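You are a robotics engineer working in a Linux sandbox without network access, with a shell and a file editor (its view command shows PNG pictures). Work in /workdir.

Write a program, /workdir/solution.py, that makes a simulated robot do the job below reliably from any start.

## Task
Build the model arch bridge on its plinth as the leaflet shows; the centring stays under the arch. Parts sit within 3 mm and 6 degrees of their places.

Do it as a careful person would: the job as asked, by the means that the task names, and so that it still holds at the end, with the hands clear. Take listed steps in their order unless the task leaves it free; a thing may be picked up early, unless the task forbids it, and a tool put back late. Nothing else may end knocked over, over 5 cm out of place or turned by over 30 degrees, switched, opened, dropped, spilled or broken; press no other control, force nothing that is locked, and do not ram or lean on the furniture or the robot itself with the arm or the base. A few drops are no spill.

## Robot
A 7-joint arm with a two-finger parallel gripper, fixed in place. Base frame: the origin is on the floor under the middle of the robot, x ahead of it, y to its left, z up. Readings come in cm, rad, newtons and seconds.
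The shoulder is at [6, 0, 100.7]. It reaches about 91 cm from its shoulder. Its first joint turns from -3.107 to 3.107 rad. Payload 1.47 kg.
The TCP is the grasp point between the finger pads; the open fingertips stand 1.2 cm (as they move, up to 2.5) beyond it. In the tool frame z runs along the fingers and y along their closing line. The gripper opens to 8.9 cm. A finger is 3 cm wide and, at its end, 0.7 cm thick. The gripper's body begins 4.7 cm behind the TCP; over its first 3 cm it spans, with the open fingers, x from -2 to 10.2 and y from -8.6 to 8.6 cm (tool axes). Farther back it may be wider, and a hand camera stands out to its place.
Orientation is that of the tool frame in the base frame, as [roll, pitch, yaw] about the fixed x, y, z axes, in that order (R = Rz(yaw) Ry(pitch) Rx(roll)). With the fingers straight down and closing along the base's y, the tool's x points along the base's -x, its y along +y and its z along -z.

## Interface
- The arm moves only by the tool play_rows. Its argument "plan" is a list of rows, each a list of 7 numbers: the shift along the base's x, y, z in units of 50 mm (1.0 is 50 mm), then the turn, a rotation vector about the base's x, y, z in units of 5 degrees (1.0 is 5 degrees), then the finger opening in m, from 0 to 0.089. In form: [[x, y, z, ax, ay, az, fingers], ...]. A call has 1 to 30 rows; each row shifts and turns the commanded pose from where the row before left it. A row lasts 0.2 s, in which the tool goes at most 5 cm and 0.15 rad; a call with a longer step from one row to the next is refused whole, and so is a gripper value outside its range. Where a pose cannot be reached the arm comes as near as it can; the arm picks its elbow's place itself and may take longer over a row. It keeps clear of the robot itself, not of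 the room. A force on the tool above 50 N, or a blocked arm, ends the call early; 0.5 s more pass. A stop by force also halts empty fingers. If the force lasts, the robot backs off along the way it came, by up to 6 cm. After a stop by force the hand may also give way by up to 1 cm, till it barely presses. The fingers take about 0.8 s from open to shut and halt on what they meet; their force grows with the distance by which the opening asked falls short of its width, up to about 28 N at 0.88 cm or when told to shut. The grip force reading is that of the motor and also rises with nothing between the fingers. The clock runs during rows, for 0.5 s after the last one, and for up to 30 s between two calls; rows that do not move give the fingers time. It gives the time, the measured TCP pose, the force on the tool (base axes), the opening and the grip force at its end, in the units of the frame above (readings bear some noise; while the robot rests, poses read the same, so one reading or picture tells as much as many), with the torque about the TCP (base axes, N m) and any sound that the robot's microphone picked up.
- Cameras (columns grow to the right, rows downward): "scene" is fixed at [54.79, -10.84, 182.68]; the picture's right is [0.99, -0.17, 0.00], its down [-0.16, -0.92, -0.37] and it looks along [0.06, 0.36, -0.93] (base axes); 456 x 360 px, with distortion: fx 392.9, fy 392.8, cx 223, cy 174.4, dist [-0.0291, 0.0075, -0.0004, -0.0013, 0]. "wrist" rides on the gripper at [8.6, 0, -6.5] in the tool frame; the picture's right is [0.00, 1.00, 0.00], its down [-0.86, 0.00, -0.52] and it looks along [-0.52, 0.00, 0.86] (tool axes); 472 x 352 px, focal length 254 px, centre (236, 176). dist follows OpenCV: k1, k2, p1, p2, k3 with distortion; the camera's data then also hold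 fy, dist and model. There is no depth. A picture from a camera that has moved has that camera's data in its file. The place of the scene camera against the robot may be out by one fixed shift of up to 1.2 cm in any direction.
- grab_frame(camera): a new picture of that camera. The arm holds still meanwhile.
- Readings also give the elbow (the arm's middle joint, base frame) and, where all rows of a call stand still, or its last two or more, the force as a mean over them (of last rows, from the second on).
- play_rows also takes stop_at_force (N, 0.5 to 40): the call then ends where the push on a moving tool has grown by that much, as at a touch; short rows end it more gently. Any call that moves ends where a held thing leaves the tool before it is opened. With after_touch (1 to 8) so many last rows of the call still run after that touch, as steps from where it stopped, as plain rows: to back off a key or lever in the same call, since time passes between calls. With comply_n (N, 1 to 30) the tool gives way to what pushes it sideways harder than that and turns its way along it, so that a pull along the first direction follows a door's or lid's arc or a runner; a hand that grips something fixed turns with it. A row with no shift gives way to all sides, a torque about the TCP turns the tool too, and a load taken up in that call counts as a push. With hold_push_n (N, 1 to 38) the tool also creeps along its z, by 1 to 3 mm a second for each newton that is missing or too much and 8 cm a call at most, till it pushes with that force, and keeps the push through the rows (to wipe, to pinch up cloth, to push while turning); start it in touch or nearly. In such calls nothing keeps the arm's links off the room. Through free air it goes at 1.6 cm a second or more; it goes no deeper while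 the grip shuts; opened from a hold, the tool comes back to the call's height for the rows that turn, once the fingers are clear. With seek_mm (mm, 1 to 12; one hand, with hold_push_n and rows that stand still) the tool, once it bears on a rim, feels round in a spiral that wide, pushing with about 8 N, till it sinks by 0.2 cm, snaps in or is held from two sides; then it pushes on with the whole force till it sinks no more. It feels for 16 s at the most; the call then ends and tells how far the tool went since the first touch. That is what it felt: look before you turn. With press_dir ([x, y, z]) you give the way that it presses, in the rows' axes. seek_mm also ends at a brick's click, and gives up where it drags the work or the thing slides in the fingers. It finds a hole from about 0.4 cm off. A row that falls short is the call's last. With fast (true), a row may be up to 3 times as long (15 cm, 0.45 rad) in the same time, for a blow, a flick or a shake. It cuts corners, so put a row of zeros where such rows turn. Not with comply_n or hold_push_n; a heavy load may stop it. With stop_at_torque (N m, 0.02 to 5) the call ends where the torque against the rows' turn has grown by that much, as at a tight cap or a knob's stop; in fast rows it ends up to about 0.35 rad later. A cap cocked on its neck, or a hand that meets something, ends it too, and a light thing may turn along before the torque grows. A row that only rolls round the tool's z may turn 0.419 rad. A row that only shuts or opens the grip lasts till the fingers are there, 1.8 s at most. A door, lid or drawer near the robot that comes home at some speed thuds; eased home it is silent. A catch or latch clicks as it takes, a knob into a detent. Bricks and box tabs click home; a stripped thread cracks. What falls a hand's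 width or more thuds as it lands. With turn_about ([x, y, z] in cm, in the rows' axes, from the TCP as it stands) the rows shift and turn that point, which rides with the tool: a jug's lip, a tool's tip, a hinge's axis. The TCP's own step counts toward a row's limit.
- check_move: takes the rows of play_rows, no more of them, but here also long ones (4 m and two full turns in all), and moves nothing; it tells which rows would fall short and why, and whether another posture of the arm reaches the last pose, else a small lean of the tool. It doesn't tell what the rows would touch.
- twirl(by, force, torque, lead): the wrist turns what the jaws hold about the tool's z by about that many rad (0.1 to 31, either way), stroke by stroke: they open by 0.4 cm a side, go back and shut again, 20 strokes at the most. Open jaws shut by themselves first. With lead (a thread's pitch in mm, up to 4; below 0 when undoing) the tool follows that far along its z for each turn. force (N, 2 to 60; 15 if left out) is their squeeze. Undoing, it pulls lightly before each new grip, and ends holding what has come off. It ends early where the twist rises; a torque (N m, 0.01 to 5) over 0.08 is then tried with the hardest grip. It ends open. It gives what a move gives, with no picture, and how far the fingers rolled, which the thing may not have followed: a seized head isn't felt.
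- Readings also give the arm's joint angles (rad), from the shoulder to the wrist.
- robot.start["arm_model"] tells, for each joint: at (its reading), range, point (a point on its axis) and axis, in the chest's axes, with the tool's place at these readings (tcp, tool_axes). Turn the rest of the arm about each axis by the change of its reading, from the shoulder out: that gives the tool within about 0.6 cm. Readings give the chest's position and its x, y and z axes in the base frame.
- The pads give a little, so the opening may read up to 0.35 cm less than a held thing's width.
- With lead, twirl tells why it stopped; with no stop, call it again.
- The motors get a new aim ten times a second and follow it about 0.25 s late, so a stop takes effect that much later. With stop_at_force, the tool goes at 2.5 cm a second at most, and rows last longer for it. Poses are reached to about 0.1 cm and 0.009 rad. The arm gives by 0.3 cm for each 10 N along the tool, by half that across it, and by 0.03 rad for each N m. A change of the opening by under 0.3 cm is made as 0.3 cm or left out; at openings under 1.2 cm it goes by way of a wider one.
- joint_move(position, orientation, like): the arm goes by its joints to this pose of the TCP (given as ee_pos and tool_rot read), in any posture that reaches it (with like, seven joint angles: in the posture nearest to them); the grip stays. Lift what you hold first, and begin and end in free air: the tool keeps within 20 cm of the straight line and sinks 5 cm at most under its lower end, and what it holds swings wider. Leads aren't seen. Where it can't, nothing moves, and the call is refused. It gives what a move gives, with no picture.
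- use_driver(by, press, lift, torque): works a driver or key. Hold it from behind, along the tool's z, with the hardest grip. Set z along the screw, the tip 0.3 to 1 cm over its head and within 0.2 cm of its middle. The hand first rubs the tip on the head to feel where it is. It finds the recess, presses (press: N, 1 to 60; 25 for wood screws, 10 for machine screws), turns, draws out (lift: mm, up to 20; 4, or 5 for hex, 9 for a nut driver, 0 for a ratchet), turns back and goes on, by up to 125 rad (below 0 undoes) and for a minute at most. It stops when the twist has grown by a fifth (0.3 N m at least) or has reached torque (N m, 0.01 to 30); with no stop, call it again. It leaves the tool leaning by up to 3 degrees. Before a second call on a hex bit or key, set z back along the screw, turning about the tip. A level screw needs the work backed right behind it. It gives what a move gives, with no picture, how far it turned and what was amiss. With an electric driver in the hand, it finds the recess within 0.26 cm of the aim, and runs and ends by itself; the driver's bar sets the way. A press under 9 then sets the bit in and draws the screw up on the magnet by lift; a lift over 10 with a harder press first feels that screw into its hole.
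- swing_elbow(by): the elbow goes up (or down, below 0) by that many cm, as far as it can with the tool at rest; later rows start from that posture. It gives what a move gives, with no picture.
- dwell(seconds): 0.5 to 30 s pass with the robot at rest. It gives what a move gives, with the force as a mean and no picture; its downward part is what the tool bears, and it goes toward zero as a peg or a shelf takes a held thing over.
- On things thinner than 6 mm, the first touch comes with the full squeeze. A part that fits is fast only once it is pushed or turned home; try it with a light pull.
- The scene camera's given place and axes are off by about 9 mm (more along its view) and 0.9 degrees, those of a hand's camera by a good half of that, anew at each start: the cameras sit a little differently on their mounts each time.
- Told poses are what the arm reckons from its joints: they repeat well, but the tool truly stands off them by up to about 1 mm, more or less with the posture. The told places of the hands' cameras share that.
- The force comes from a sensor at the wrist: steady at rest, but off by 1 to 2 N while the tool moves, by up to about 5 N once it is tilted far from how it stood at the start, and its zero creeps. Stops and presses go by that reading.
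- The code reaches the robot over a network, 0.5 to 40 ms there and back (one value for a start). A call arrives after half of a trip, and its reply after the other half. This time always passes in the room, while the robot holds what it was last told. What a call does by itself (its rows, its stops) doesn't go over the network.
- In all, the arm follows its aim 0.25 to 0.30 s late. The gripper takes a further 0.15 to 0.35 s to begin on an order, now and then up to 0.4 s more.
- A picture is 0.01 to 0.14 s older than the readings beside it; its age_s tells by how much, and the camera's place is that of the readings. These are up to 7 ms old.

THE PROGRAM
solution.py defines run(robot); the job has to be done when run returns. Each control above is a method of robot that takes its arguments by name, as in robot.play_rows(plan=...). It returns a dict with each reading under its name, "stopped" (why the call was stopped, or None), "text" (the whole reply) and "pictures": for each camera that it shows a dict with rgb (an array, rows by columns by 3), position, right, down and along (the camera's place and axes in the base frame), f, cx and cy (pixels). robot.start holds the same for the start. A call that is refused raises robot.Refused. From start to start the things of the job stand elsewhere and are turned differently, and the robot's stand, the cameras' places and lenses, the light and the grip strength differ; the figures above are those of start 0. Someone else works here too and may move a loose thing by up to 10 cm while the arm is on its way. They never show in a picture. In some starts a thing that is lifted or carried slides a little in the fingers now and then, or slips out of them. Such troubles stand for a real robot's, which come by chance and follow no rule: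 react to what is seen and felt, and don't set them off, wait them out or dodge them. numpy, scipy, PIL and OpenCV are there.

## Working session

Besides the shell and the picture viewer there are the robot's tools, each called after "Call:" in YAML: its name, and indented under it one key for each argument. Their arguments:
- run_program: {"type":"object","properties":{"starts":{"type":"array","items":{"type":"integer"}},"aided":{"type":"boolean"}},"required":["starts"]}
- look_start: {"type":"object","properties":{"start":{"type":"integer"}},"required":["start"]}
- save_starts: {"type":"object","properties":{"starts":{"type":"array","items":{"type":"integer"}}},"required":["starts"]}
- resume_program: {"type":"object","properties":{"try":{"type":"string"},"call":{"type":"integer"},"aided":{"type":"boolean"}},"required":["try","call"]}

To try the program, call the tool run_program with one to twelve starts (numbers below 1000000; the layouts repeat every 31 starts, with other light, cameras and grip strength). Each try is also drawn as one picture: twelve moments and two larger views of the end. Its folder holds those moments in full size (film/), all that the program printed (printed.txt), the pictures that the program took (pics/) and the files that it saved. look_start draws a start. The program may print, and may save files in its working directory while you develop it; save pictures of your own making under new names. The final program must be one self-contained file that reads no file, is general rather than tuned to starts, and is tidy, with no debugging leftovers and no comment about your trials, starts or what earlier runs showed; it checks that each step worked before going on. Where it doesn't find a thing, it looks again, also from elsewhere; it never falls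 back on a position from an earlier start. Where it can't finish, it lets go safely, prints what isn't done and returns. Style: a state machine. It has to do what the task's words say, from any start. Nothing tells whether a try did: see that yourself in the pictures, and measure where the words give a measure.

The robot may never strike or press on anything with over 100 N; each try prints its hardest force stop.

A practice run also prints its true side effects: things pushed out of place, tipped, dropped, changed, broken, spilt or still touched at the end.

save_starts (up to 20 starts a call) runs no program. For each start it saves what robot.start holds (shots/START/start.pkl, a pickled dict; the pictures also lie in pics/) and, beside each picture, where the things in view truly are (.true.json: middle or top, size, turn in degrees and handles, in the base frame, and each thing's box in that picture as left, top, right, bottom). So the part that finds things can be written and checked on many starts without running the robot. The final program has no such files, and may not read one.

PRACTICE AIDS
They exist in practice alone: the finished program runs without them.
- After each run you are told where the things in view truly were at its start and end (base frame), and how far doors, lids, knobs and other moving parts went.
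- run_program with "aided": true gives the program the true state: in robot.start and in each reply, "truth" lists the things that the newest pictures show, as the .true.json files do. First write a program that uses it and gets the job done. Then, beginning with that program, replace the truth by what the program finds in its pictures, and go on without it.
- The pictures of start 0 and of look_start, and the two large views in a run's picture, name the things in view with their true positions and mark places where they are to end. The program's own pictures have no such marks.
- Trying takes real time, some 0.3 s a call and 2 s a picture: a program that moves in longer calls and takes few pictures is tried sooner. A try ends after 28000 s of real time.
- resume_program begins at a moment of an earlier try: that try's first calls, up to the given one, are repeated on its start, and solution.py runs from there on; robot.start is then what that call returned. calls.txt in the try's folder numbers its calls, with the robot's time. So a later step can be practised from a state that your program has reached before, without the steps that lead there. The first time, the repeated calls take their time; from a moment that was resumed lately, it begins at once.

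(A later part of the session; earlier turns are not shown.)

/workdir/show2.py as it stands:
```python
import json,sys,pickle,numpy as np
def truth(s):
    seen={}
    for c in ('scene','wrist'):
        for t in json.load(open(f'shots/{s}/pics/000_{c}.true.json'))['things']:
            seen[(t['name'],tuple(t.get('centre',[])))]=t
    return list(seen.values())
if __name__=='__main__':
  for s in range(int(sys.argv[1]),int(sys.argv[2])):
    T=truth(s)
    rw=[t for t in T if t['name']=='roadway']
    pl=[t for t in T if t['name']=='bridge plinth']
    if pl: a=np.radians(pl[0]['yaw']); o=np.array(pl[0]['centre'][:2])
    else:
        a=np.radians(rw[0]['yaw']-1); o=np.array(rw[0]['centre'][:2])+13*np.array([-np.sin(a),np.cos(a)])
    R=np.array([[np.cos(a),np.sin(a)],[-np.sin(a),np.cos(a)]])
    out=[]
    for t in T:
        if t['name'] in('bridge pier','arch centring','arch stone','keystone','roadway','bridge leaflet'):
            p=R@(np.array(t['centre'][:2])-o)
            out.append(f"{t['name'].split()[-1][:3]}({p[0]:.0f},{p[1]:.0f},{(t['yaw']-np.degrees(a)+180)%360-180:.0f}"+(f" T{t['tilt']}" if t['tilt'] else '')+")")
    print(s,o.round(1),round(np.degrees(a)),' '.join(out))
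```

View /workdir/v/a.png

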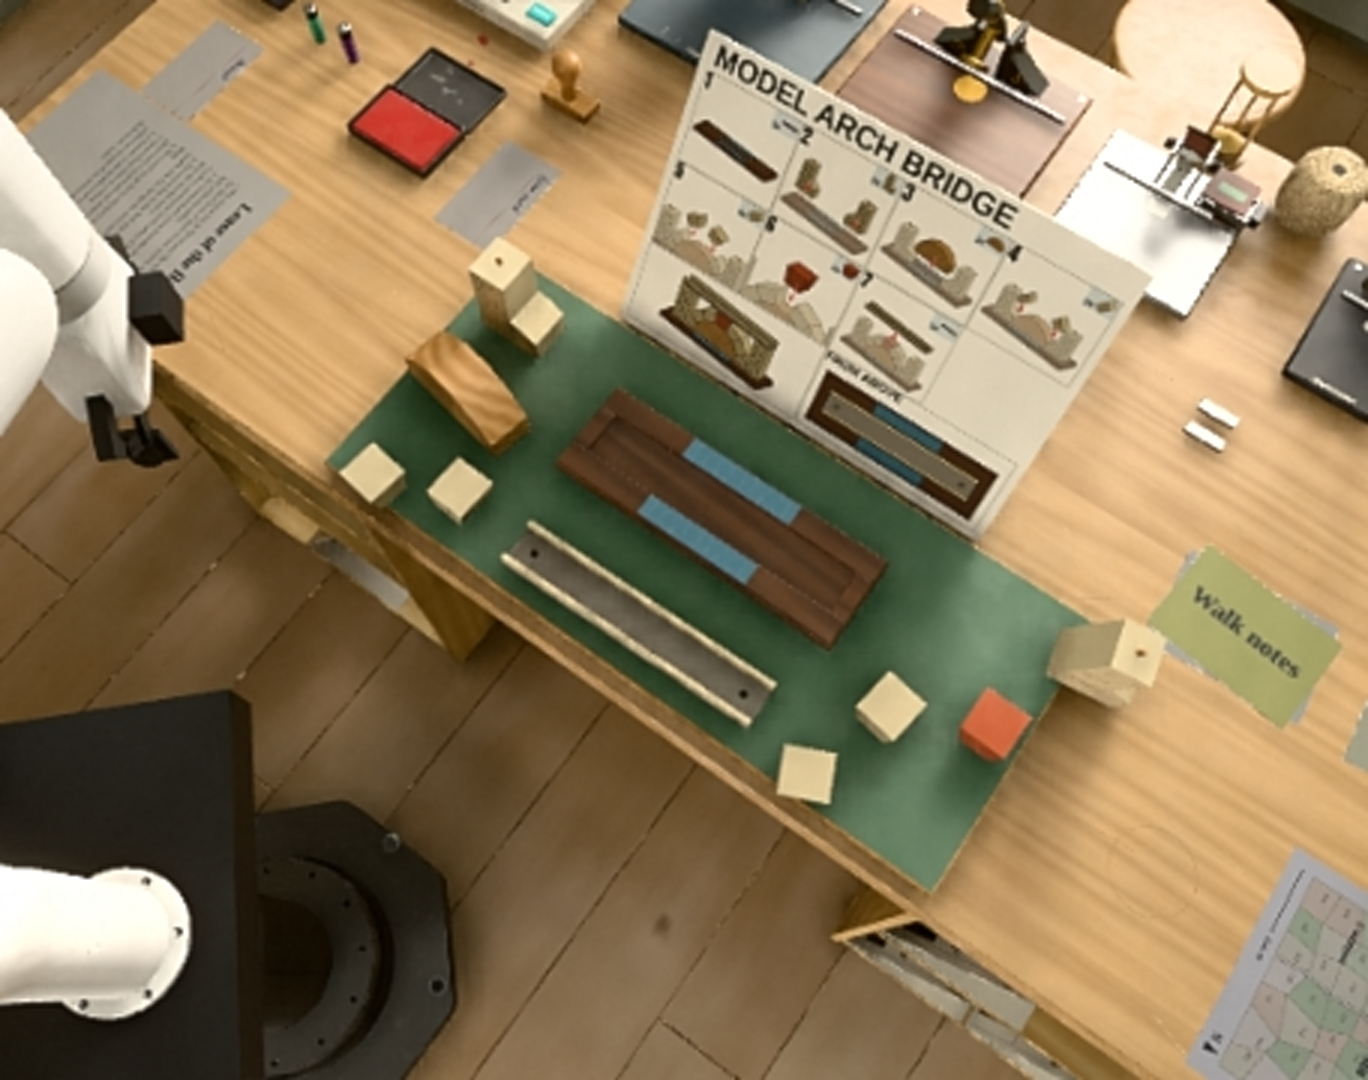

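View /workdir/v/b.png

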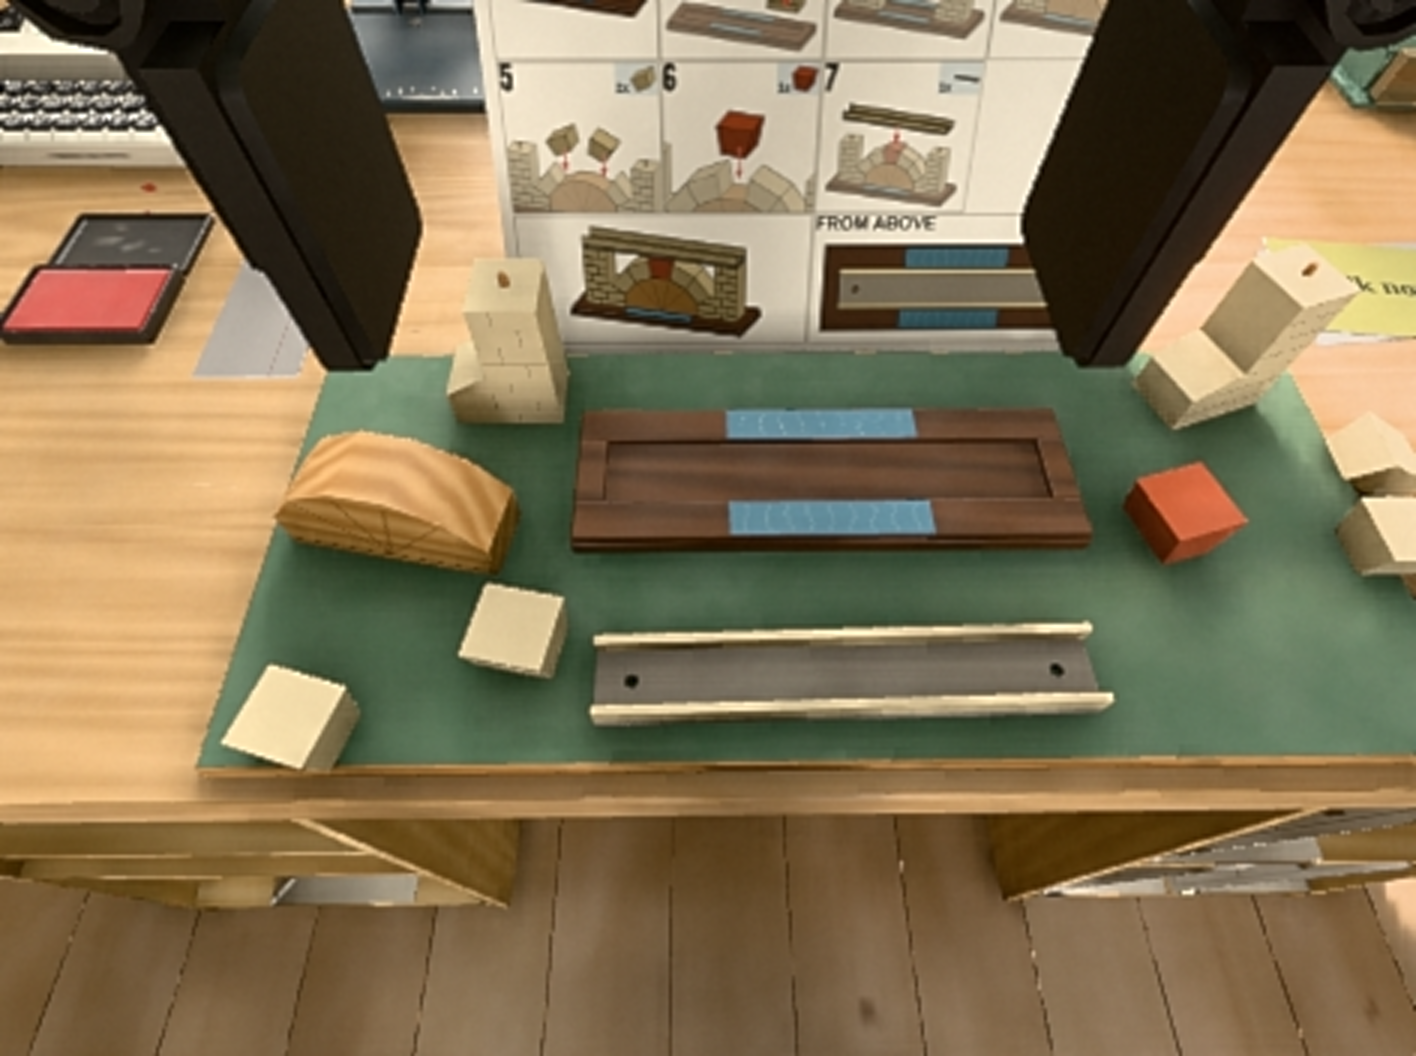

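```bash
cd /workdir; python3 - <<'E'
import pickle,numpy as np
for s in range(0,40):
    d=pickle.load(open(f'shots/{s}/start.pkl','rb'))
    sc=d['pictures']['scene'];w=d['pictures']['wrist']
    print(s,d['chest position'],d['joint angles'],sc['position'],sc['along'],sc['f'],sc['rgb'].shape[:2],w['f'],w['cx'],w['rgb'].shape[:2],'dist' in w)
E
cat > solution.py <<'E'
import numpy as np, pickle, time
from scipy.spatial.transform import Rotation as Rot
def run(robot):
    st={'r':robot.start}
    print(robot.start.keys()); print(robot.start.get('truth'))
    def pose():
        r=st['r']; return np.array(r['ee_pos']),Rot.from_euler('xyz',r['tool_rot']).as_matrix()
    def move(p,R,g=0.089):
        p0,R0=pose()
        dp=np.array(p)-p0; dr=Rot.from_matrix(R@R0.T).as_rotvec()
        n=int(max(np.linalg.norm(dp)/4.5,np.linalg.norm(dr)/0.14))+1
        row=list(dp/n/5)+list(np.degrees(dr)/n/5)+[g]
        while n>0:
            t=time.time()
            st['r']=robot.play_rows(plan=[row]*min(n,30)); n-=30
            print(round(time.time()-t,2),list(st['r']['pictures']),st['r']['text'] if len(shots)<2 else st['r']['stopped'])
        print(p,pose()[0],np.degrees(Rot.from_matrix(R@pose()[1].T).as_rotvec()))
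    shots=[]
    def shot():
        t=time.time()
        r=robot.grab_frame(camera='wrist'); shots.append(r); 
        if len(shots)<2: print(time.time()-t,r.keys(),r['text'])
    def tool(yaw,pitch=0):
        return Rot.from_euler('z',yaw,degrees=True).as_matrix()@Rot.from_euler('y',pitch,degrees=True).as_matrix()@np.diag([-1,1,-1.])
    def view(target,yaw,pitch,dist):
        R=tool(yaw,pitch)
        al=R@np.array([-0.518,0,0.8556])
        move(np.array(target)-dist*al-R@np.array([8.6,0,-6.5]),R); shot()
    view([77,-0.5,94],0,-25,36)
    view([77,-10,94],0,-25,24)
    view([77,10,94],0,-25,24)
    view([75,0,86],0,-15,23)
    view([61,-0.5,83],0,0,30)
    view([61,-0.5,83],0,25,26)
    view([58,25,84],0,-20,24)
    view([55,-30,84],0,-20,24)
    view([48,0,83],0,0,25)
    pickle.dump(shots,open('shots.pkl','wb'))
E
```

```text
0 [0.02, 0.0, 100.72] [1.1, -0.319, 0.005, 2.019, 0.002, 1.44, -2.037] [ 54.79 -10.84 182.68] [ 0.062   0.3625 -0.9299] 392.9 (360, 456) 254.0 236.0 (352, 472) False
1 [-0.01, -0.01, 100.7] [1.499, -0.653, -0.833, 1.813, -0.475, 1.775, -2.466] [ 15.5   -3.78 213.81] [ 0.2788 -0.008  -0.9603] 477.1 (360, 456) 254.0 236.0 (352, 472) False
2 [0.0, 0.0, 100.7] [1.278, 0.065, 0.005, 1.452, 0.0, 1.625, -1.859] [ 45.23 -24.74 215.31] [ 0.0883  0.3593 -0.929 ] 477.1 (360, 456) 254.0 236.0 (352, 472) False
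3 [0.01, 0.0, 100.7] [1.396, -0.908, -0.768, 1.965, -0.607, 1.859, -2.48] [  0.55  15.16 210.58] [ 0.3738  0.0772 -0.9243] 477.1 (360, 456) 254.0 236.0 (352, 472) False
4 [-0.0, 0.0, 100.71] [0.733, -0.178, 0.045, 1.745, 0.007, 1.574, -2.365] [  2.48  12.83 211.64] [ 0.3458  0.0557 -0.9367] 477.1 (360, 456) 254.0 236.0 (352, 472) False
5 [-0.01, -0.0, 100.7] [0.695, -0.04, 0.003, 1.655, 0.0, 1.529, -2.442] [ 48.9  -19.82 177.44] [ 0.021   0.2821 -0.9592] 347.7 (360, 456) 254.0 236.0 (352, 472) False
6 [0.01, 0.01, 100.7] [1.112, 0.108, 0.024, 1.424, -0.003, 1.609, -2.005] [ 37.71 -15.1  184.13] [ 0.1327  0.2723 -0.953 ] 396.2 (360, 456) 254.0 236.0 (352, 472) False
7 [0.0, -0.01, 100.7] [1.141, -0.429, 0.005, 2.018, 0.002, 1.553, -1.997] [ 54.2  -17.77 180.25] [-0.0437  0.3191 -0.9467] 301.2 (360, 456) 254.0 236.0 (352, 472) False
8 [0.01, 0.01, 100.71] [0.833, -0.175, 0.007, 1.763, 0.002, 1.553, -2.3] [ 45.31 -10.38 180.71] [ 0.0725  0.299  -0.9515] 306.2 (360, 456) 254.0 236.0 (352, 472) False
9 [0.01, -0.01, 100.69] [1.272, -0.075, 0.028, 1.581, 0.002, 1.635, -1.843] [ 30.1  -15.94 210.91] [ 0.1209  0.2995 -0.9464] 477.1 (360, 456) 254.0 236.0 (352, 472) False
10 [-0.01, 0.0, 100.7] [-1.546, -0.88, 0.817, 1.873, 0.632, 1.888, 2.419] [ 26.94 -23.9  212.89] [ 0.1915  0.3018 -0.934 ] 477.1 (360, 456) 254.0 236.0 (352, 472) False
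11 [-0.01, 0.02, 100.71] [1.311, -0.016, 0.012, 1.56, 0.0, 1.595, -1.819] [ 30.25  -4.13 183.93] [ 0.2573  0.1561 -0.9536] 452.7 (360, 456) 254.0 236.0 (352, 472) False
12 [0.0, -0.01, 100.72] [1.187, -0.606, -0.585, 2.03, -0.319, 1.634, -2.475] [ 36.66   2.47 181.49] [ 0.1374  0.0886 -0.9865] 395.3 (360, 456) 254.0 236.0 (352, 472) False
13 [0.0, -0.01, 100.69] [-1.583, -0.925, 0.869, 2.157, 0.658, 1.667, 2.251] [ 49.8   -4.24 183.37] [ 0.0295  0.2627 -0.9644] 283.9 (360, 456) 254.0 236.0 (352, 472) False
14 [-0.01, 0.0, 100.7] [0.454, 0.017, 0.084, 1.637, -0.002, 1.485, -2.602] [ 24.37  11.66 178.17] [ 0.2946  0.0915 -0.9512] 438.8 (360, 456) 254.0 236.0 (352, 472) False
15 [0.01, 0.02, 100.71] [1.021, -0.534, 0.007, 2.272, 0.002, 1.405, -2.115] [ 31.16   4.95 183.58] [ 0.1493  0.2084 -0.9666] 457.1 (360, 456) 254.0 236.0 (352, 472) False
16 [-0.0, 0.01, 100.71] [1.429, -0.031, 0.01, 1.649, 0.0, 1.522, -1.702] [ 40.2    1.62 181.1 ] [ 0.0466  0.3202 -0.9462] 363.9 (360, 456) 254.0 236.0 (352, 472) False
17 [-0.02, -0.01, 100.7] [1.274, -0.56, -0.62, 2.058, -0.316, 1.557, -2.405] [ 22.42   1.88 214.71] [ 0.2244  0.1195 -0.9671] 477.1 (360, 456) 254.0 236.0 (352, 472) False
18 [-0.01, -0.0, 100.69] [0.89, -0.154, 0.01, 1.925, 0.003, 1.37, -2.239] [ 51.74  -4.37 179.03] [-0.0199  0.3216 -0.9467] 327.6 (360, 456) 254.0 236.0 (352, 472) False
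19 [-0.01, 0.01, 100.71] [0.754, -0.195, -0.126, 1.751, -0.024, 1.585, -2.51] [ 10.87   0.26 213.23] [ 0.2983  0.1608 -0.9409] 477.1 (360, 456) 254.0 236.0 (352, 472) False
20 [-0.02, -0.02, 100.71] [1.141, -0.447, -0.459, 1.848, -0.194, 1.698, -2.443] [ 16.44 -12.42 212.06] [ 0.2424  0.2282 -0.943 ] 477.1 (360, 456) 254.0 236.0 (352, 472) False
21 [0.01, -0.01, 100.69] [1.445, -0.162, 0.014, 1.887, 0.002, 1.417, -1.682] [ 37.37 -12.41 180.28] [ 0.066   0.3671 -0.9279] 361.6 (360, 456) 254.0 236.0 (352, 472) False
22 [-0.01, 0.01, 100.71] [1.206, -0.607, -0.572, 2.138, -0.314, 1.534, -2.41] [ 21.79  27.91 176.2 ] [ 0.2744  0.0919 -0.9572] 383.3 (360, 456) 254.0 236.0 (352, 472) False
23 [0.01, 0.0, 100.69] [0.199, 0.066, 0.346, 1.421, -0.023, 1.658, -2.599] [ 14.65  19.11 180.97] [ 0.2278  0.0634 -0.9716] 411.0 (360, 456) 254.0 236.0 (352, 472) False
24 [0.01, 0.0, 100.7] [1.126, -0.62, -0.49, 2.152, -0.278, 1.553, -2.419] [ 46.93  -8.46 179.33] [ 0.1253  0.268  -0.9552] 344.7 (360, 456) 254.0 236.0 (352, 472) False
25 [0.01, 0.0, 100.68] [0.998, -0.415, 0.002, 2.082, 0.0, 1.473, -2.143] [ 71.69 -64.76 141.15] [-0.2022  0.8087 -0.5524] 399.3 (360, 456) 254.0 236.0 (352, 472) False
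26 [0.01, 0.0, 100.68] [1.429, -0.208, 0.01, 1.904, 0.002, 1.445, -1.702] [ 61.88 -32.39 167.83] [-0.1812  0.608  -0.773 ] 398.5 (360, 456) 254.0 236.0 (352, 472) False
27 [0.01, -0.0, 100.69] [1.164, -0.607, -0.564, 2.19, -0.312, 1.489, -2.431] [ 27.57   7.19 182.54] [ 0.1225  0.1667 -0.9784] 378.2 (360, 456) 254.0 236.0 (352, 472) False
28 [0.0, 0.0, 100.69] [1.274, 0.063, 0.005, 1.513, 0.0, 1.567, -1.861] [ 37.96  -0.92 187.4 ] [ 0.1789  0.2094 -0.9613] 471.3 (360, 456) 254.0 236.0 (352, 472) False
29 [0.01, -0.02, 100.7] [0.805, -0.225, -0.169, 1.909, -0.04, 1.454, -2.496] [ 57.58 -19.62 182.25] [ 0.0216  0.3172 -0.9481] 307.6 (360, 456) 254.0 236.0 (352, 472) False
30 [0.0, -0.01, 100.7] [1.405, -0.188, 0.003, 1.965, 0.0, 1.365, -1.735] [ 32.83   3.64 181.54] [ 0.1297  0.1519 -0.9799] 446.8 (360, 456) 254.0 236.0 (352, 472) False
31 [0.01, 0.01, 100.69] [0.935, -0.473, -0.216, 1.95, -0.094, 1.658, -2.403] [ 39.84  12.06 185.02] [ 0.2249  0.1466 -0.9633] 477.1 (360, 456) 254.0 236.0 (352, 472) False
32 [0.01, 0.01, 100.71] [-0.696, -0.22, 0.059, 1.908, 0.014, 1.454, 2.501] [ 29.46  17.08 178.74] [ 0.288  -0.1631 -0.9436] 353.8 (360, 456) 254.0 236.0 (352, 472) False
33 [-0.0, 0.0, 100.7] [0.424, 0.038, 0.152, 1.536, -0.005, 1.566, -2.566] [ 11.73  11.86 210.09] [ 0.3402  0.0571 -0.9386] 477.1 (360, 456) 254.0 236.0 (352, 472) False
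34 [0.01, 0.01, 100.71] [1.054, -0.433, 0.002, 2.105, 0.002, 1.468, -2.086] [ 66.57 -50.74 148.82] [-0.1561  0.7876 -0.596 ] 394.9 (360, 456) 254.0 236.0 (352, 472) False
35 [-0.01, -0.01, 100.7] [0.806, -0.147, -0.316, 1.843, -0.045, 1.436, -2.641] [ 26.45  15.51 182.5 ] [ 0.1996  0.0491 -0.9786] 383.3 (360, 456) 254.0 236.0 (352, 472) False
36 [0.03, 0.0, 100.71] [1.265, -0.997, -0.717, 2.119, -0.607, 1.831, -2.494] [-36.9   51.77 168.31] [ 0.7204 -0.3141 -0.6184] 477.1 (360, 456) 254.0 236.0 (352, 472) False
37 [0.0, 0.01, 100.71] [1.098, -0.595, -0.429, 2.192, -0.236, 1.504, -2.391] [ 76.38 -43.44 164.81] [-0.2212  0.607  -0.7633] 387.2 (360, 456) 254.0 236.0 (352, 472) False
38 [0.0, 0.03, 100.72] [-0.698, -0.3, 0.431, 2.0, 0.126, 1.419, 2.838] [ 82.92 -44.78 154.62] [-0.3415  0.6559 -0.6732] 391.9 (360, 456) 254.0 236.0 (352, 472) False
39 [0.01, 0.02, 100.69] [-1.637, -0.956, 0.819, 1.995, 0.67, 1.848, 2.269] [ 60.23 -14.55 178.37] [-0.0619  0.3615 -0.9303] 286.7 (360, 456) 254.0 236.0 (352, 472) False
```

Call:
run_program:
  starts: [1]
  aided: true

```text
start 1: the program ran to its end; ended at 19 s after 18 calls; force stops 0; side effects: none; picture: runs/004_start1/film.png
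truly, at the start (base frame, cm): bridge pier middle [68.3, 19.9, 86.8], turned -90.0 degrees; bridge pier middle [68.4, -26.8, 86.8], turned -70.0 degrees; arch centring middle [58.0, 25.1, 84.7], turned -101.0 degrees; arch stone middle [45.5, 28.0, 82.9], turned -17.0 degrees; arch stone middle [50.2, 17.3, 82.9], turned -12.0 degrees; arch stone middle [55.8, -33.9, 82.9], turned 0.0 degrees; arch stone middle [62.1, -35.9, 82.3], turned 178.0 degrees; keystone middle [57.5, -21.2, 83.1], turned -74.0 degrees; roadway middle [48.0, -0.5, 82.4], turned -89.0 degrees; model board middle [58.0, -0.5, 80.7], turned -90.0 degrees; bridge plinth middle [61.0, -0.5, 82.3], turned -90.0 degrees
truly, at the end (base frame, cm): bridge pier middle [68.3, 19.9, 86.8], turned -90.0 degrees; bridge pier middle [68.4, -26.8, 86.8], turned -70.0 degrees; arch centring middle [58.0, 25.1, 84.7], turned -101.0 degrees; arch stone middle [45.5, 28.0, 82.9], turned -17.0 degrees; arch stone middle [50.2, 17.3, 82.9], turned -12.0 degrees; arch stone middle [55.8, -33.9, 82.9], turned 0.0 degrees; arch stone middle [62.1, -35.9, 82.3], turned 178.0 degrees; keystone middle [57.5, -21.2, 83.1], turned -74.0 degrees; roadway middle [48.0, -0.5, 82.4], turned -89.0 degrees; model board middle [58.0, -0.5, 80.7], turned -90.0 degrees; bridge plinth middle [61.0, -0.5, 82.3], turned -90.0 degrees; bridge leaflet middle [83.0, -0.5, 93.3], turned -90.0 degrees
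2.7], 'yaw': 178.0, 'tilt': 30, 'foot_top_z': [80.0, 84.6]}, {'name': 'keystone', 'centre': [57.5, -21.2, 83.1], 'size': [4.5, 4.4, 3.2], 'yaw': -74.0, 'tilt': 0, 'foot_top_z': [81.5, 84.7]}, {'name': 'roadway', 'centre': [48.0, -0.5, 82.4], 'size': [27.0, 4.4, 1.9], 'yaw': -89.0, 'tilt': 0, 'foot_top_z': [81.5, 83.4]}, {'name': 'model board', 'centre': [58.0, -0.5, 80.7], 'size': [68.0, 29.0, 1.5], 'yaw': -90.0, 'tilt': 0, 'foot_top_z': [80.0, 81.5]}, {'name': 'bridge plinth', 'centre': [61.0, -0.5, 82.3], 'size': [31.0, 10.0, 1.7], 'yaw': -90.0, 'tilt': 0, 'foot_top_z': [81.5, 83.2]}]
1.98 [] time_s: 1.4
ee_pos: [57.64, -0.56, 111.81]
tool_rot: [3.138, 0.435, 3.139]
ft_force: [0.2, 0.3, 0.3]
moment: [-0.04, 0.02, -0.03]
grip_width: 8.87
grip_force: 0.0
joint angles: [1.51, -0.719, -1.094, 1.922, -0.848, 1.22, -2.58]
elbow: [9.61, -17.69, 124.3]
joints allow a turn about the tool's z of: [6.109, -0.524]
chest position: [-0.0, -0.01, 100.7]
chest axes: [[1.0, 0.0, -0.0001], [0.0, 1.0, 0.0], [0.0001, 0.0, 1.0]]
[ 57.62311941  -0.5        111.77826102] [ 57.64  -0.56 111.81] [-0.18671463 -0.07609385  0.06167886]
0.860914945602417 dict_keys(['stopped', 'text', 'taken', 'truth', 'pictures']) taken
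1.8 [] time_s: 2.7
ee_pos: [67.6, -9.85, 105.08]
tool_rot: [3.14, 0.436, -3.142]
ft_force: [-0.2, 0.1, 0.2]
moment: [0.02, -0.02, 0.01]
grip_width: 8.87
grip_force: 0.1
joint angles: [1.827, -0.799, -1.559, 1.674, -0.956, 1.1, -2.761]
elbow: [16.39, -18.9, 121.2]
joints allow a turn about the tool's z of: [6.283, -0.349]
chest position: [-0.01, -0.01, 100.7]
chest axes: [[1.0, 0.0, 0.0], [0.0, 1.0, 0.0], [0.0, 0.0, 1.0]]
[ 67.59583483 -10.         105.10001283] [ 67.6   -9.85 105.08] [-0.08271298 -0.01902328 -0.01521193]
2.16 [] None
[ 67.59583483  10.         105.10001283] [ 67.58   9.8  105.03] [-0.02111598  0.09555769  0.02407532]
1.56 [] None
[68.38799738  0.         97.87201696] [6.838e+01 6.000e-02 9.784e+01] [ 0.08783268  0.06916818 -0.46865188]
3.05 [] None
[ 54.06   -0.5   102.168] [ 54.07  -0.5  102.15] [ 0.20584367 -0.00036976  0.20584367]
2.02 [] None
[63.24247179 -0.5        99.32766559] [62.68 -0.54 99.61] [-0.08032739  1.62346972  0.24322082]
3.29 [] None
[49.59905038 25.         95.87740093] [49.54 25.11 95.79] [ 0.35496475 -0.00278035 -0.19125442]
5.26 [] None
[ 46.59905038 -30.          95.87740093] [ 46.58 -29.92  95.98] [-0.08575315 -0.00370466  0.060045  ]
3.87 [] None
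[43.65  0.   97.89] [43.6  -0.22 97.88] [-0.09118429 -0.2292101  -0.03377399]
```

```bash
cd /workdir; ls -R runs/004_start1; cat runs/004_start1/calls.txt | cut -c1-200| head -8; cat > mont.py <<'E'
import sys,cv2,numpy as np
# mont.py out scale cols flip files...
out,sc,cols,flip=sys.argv[1],float(sys.argv[2]),int(sys.argv[3]),int(sys.argv[4])
ims=[cv2.imread(f) for f in sys.argv[5:]]
ims=[cv2.resize(i[::-1,::-1] if flip else i,None,fx=sc,fy=sc,interpolation=cv2.INTER_CUBIC if sc>1 else cv2.INTER_AREA) for i in ims]
h=max(i.shape[0] for i in ims);w=max(i.shape[1] for i in ims)
ims=[cv2.copyMakeBorder(i,0,h-i.shape[0],0,w-i.shape[1],cv2.BORDER_CONSTANT) for i in ims]
while len(ims)%cols: ims.append(np.zeros_like(ims[0]))
cv2.imwrite(out,np.vstack([np.hstack(ims[i:i+cols]) for i in range(0,len(ims),cols)]))
E
F=($(ls runs/004_start1/pics/*wrist.png)); echo ${#F[@]}; python3 mont.py v/a.png 2 2 1 ${F[@]:0:4};  python3 mont.py v/b.png 2 2 1 ${F[@]:4:4}
```

```text
runs/004_start1:
calls.txt
film
film.png
pics
printed.txt
shots.pkl
solution.py

runs/004_start1/film:
00_0s.png
01_0s.png
02_5s.png
03_5s.png
04_5s.png
05_12s.png
06_12s.png
07_19s.png
08_19s.png
09_19s.png
10_19s.png
11_19s.png

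runs/004_start1/pics:
000_scene.json
000_scene.png
000_wrist.json
000_wrist.png
002_wrist.json
002_wrist.png
004_wrist.json
004_wrist.png
007_wrist.json
007_wrist.png
009_wrist.json
009_wrist.png
011_wrist.json
011_wrist.png
013_wrist.json
013_wrist.png
016_wrist.json
016_wrist.png
018_wrist.json
018_wrist.png
021_wrist.json
021_wrist.png
1 1.4 s play_rows
2 1.4 s grab_frame
3 2.7 s play_rows
4 2.8 s grab_frame
5 5.1 s play_rows
6 5.1 s grab_frame
7 6.2 s play_rows
8 6.3 s grab_frame
10
```

View /workdir/v/a.png

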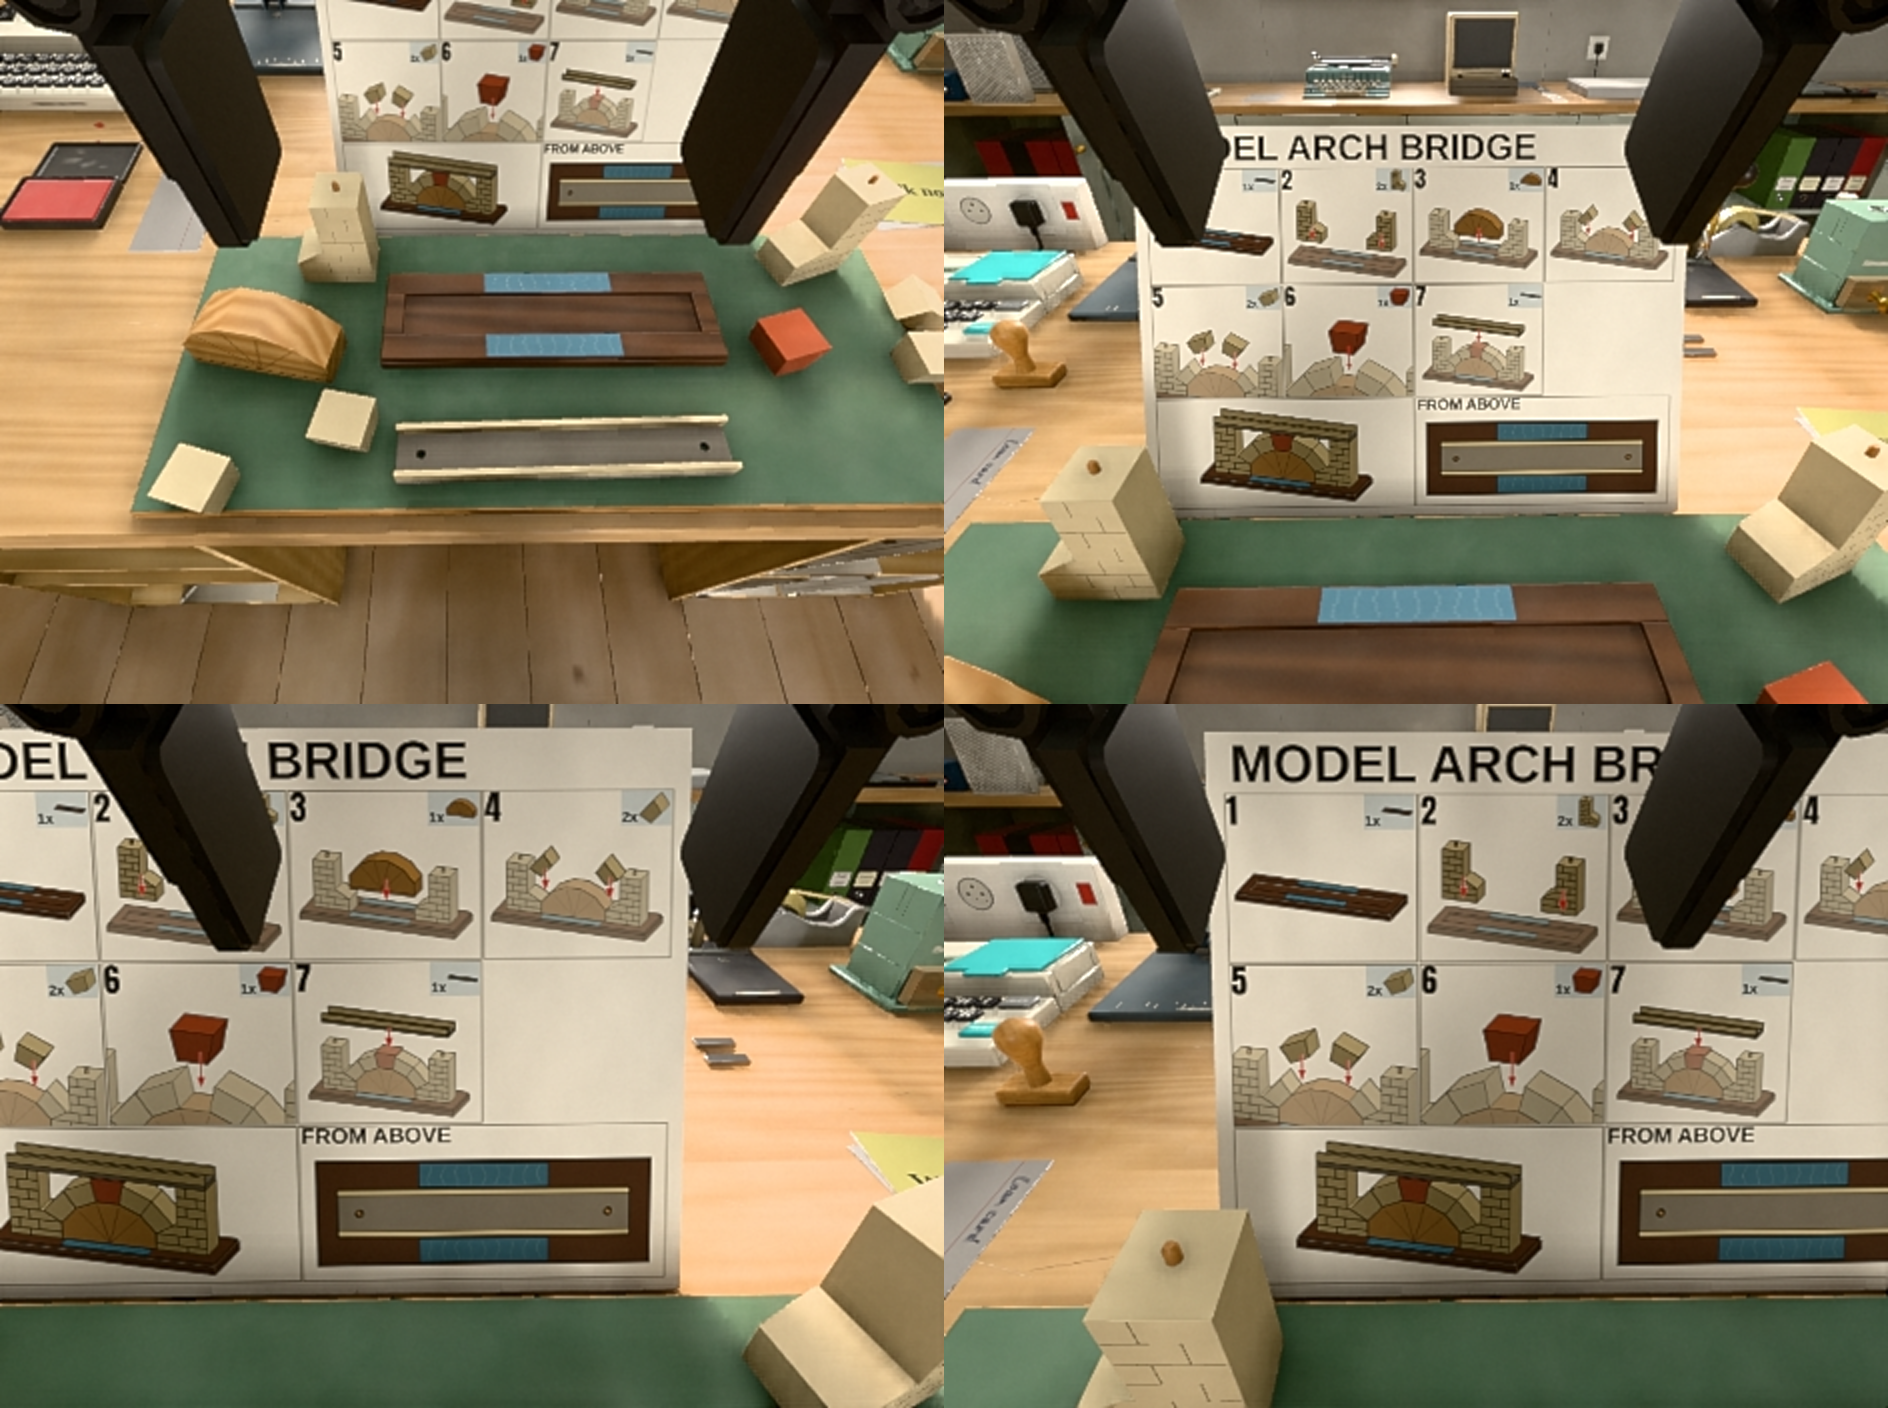

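View /workdir/v/b.png

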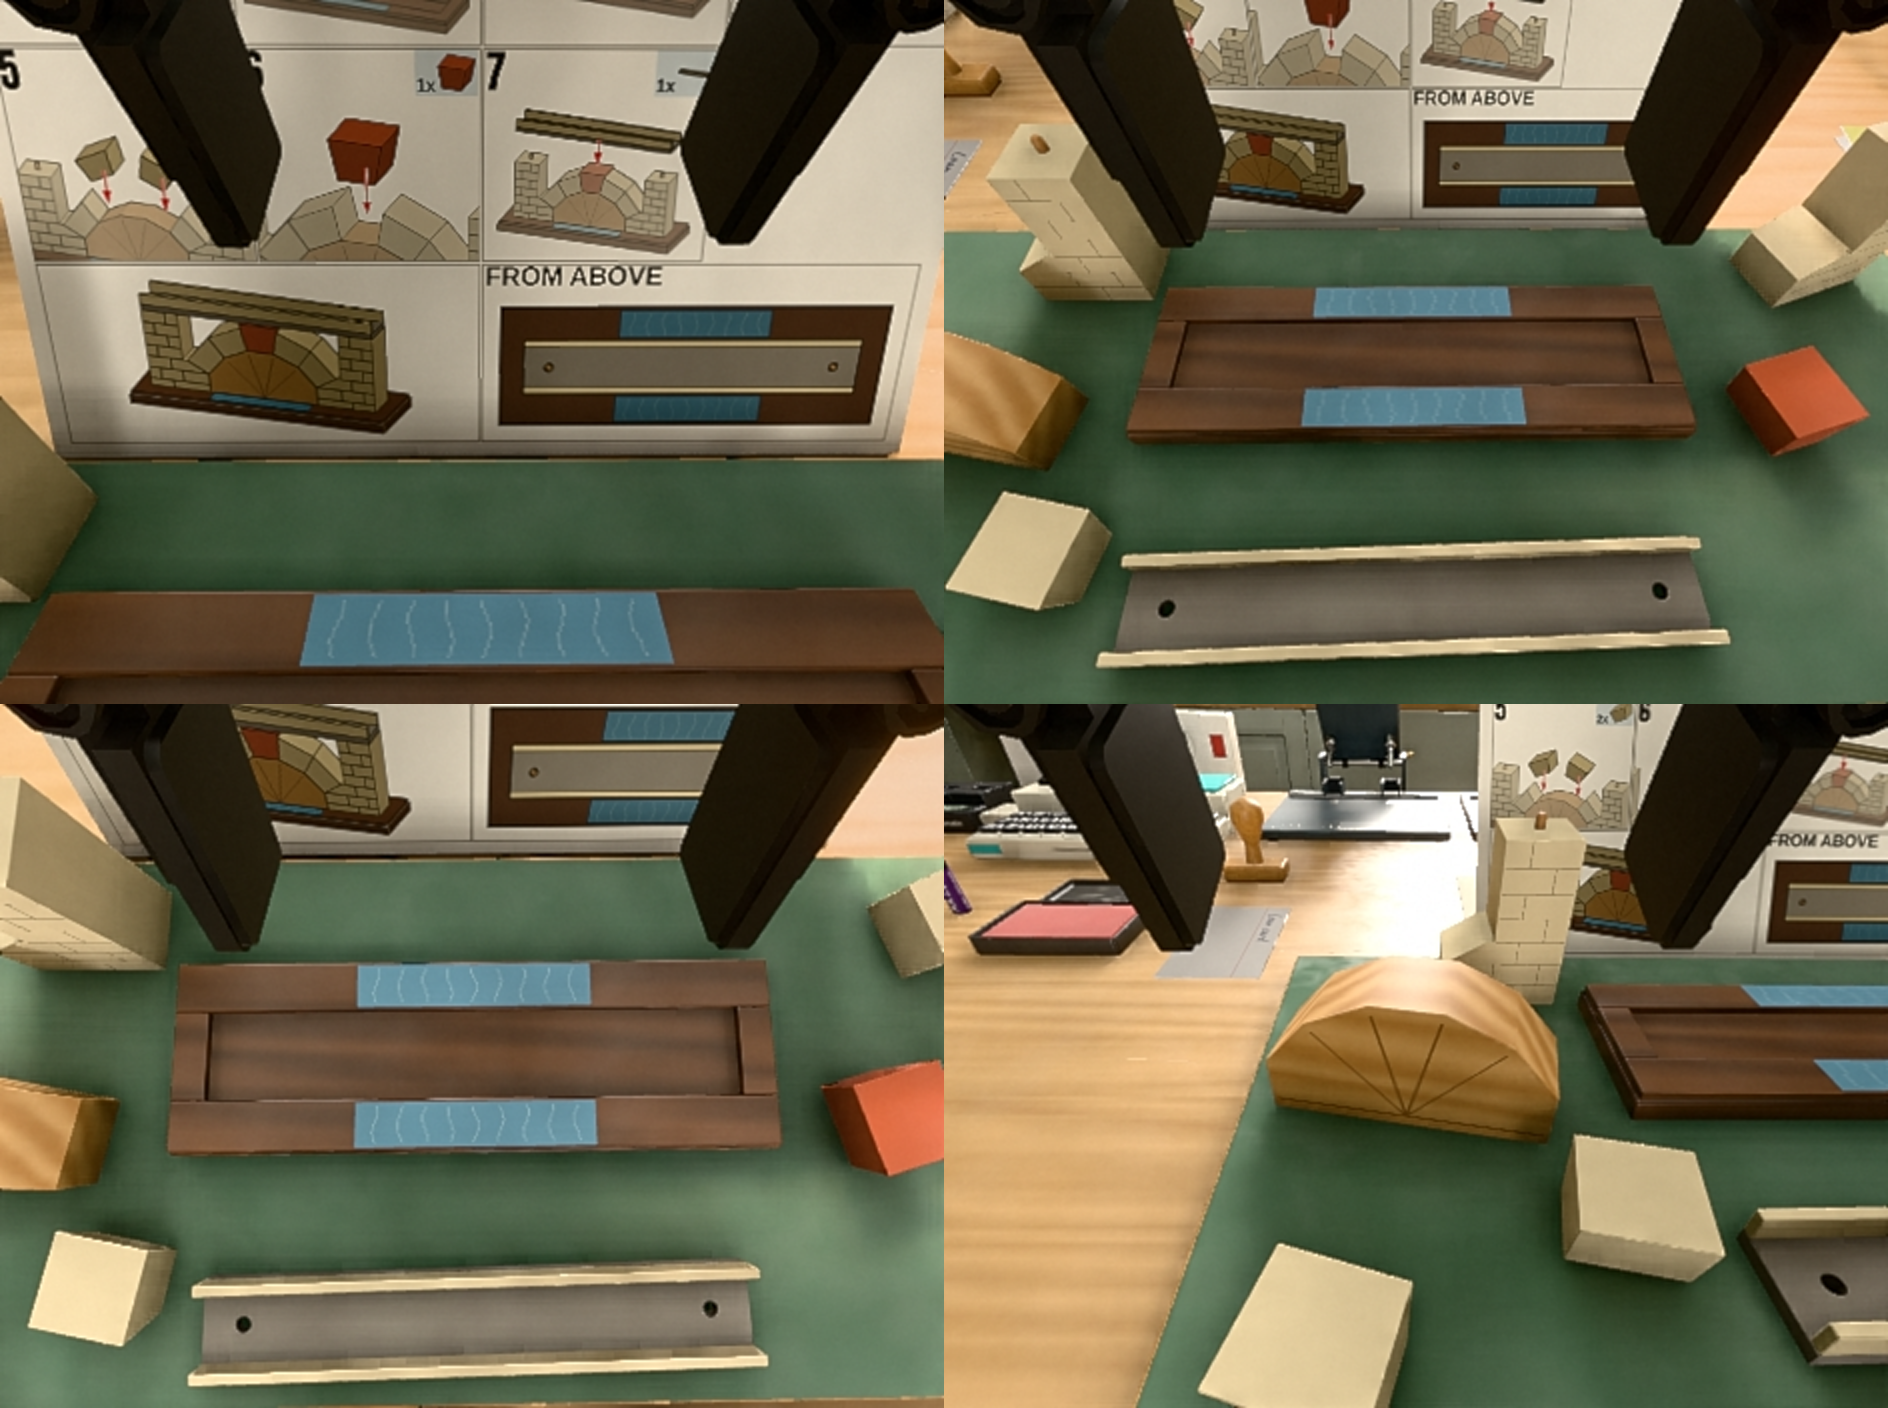

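```bash
cd /workdir; python3 - <<'E'
from show2 import truth
import numpy as np
for s in range(31):
    o=[]
    for t in truth(s):
        if t['name'] in('bridge pier','arch centring','arch stone','keystone','roadway'):
            c=np.array(t['centre']); d=np.hypot(c[0]-6,c[1])
            if d>72 or t['tilt']: o.append(f"{t['name'].split()[-1][:3]} d{d:.0f} rel{(t['yaw']-np.degrees(np.arctan2(c[1],c[0]-6))+180)%360-180:.0f} T{t['tilt']}")
    print(s,' | '.join(o))
E
python3 mont.py v/a.png 0.8 5 0 $(for s in 2 5 6 9 13 16 19 24 25 26 27 29 33 36 37; do echo shots/$s/pics/000_scene.png; done)
```

```text
0 pie d90 rel144 T18 | key d79 rel129 T0
1 sto d67 rel-149 T30
2 pie d82 rel-177 T0 | sto d81 rel56 T90
3 pie d81 rel-170 T14 | key d73 rel127 T0
4 pie d76 rel-109 T0
5 pie d81 rel-78 T0 | sto d72 rel-45 T78
6 pie d87 rel113 T90 | sto d70 rel-86 T28 | key d78 rel-56 T78
7 pie d79 rel-88 T0 | key d73 rel151 T0
8 pie d80 rel24 T0
9 sto d65 rel-97 T78
10 pie d81 rel40 T0
11 pie d73 rel118 T0 | sto d72 rel151 T0
12 pie d79 rel169 T0
13 pie d81 rel74 T0 | sto d72 rel135 T0 | sto d69 rel129 T78
14 pie d76 rel131 T0
15 pie d73 rel10 T0
16 pie d86 rel-35 T90
17 pie d82 rel100 T0
18 pie d81 rel115 T0 | key d75 rel61 T0
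19 pie d76 rel-126 T90 | pie d73 rel39 T0
20 pie d75 rel-155 T0
21 pie d73 rel132 T0
22 pie d76 rel75 T0
23 pie d72 rel-146 T0
24 pie d81 rel160 T0 | key d84 rel-55 T78
25 pie d82 rel-57 T0 | sto d78 rel-40 T78
26 pie d79 rel-26 T90
27 key d62 rel-139 T32
28 pie d86 rel-104 T0 | key d73 rel-106 T0
29 pie d91 rel153 T0 | sto d74 rel-30 T0 | sto d69 rel-119 T32
30 
```

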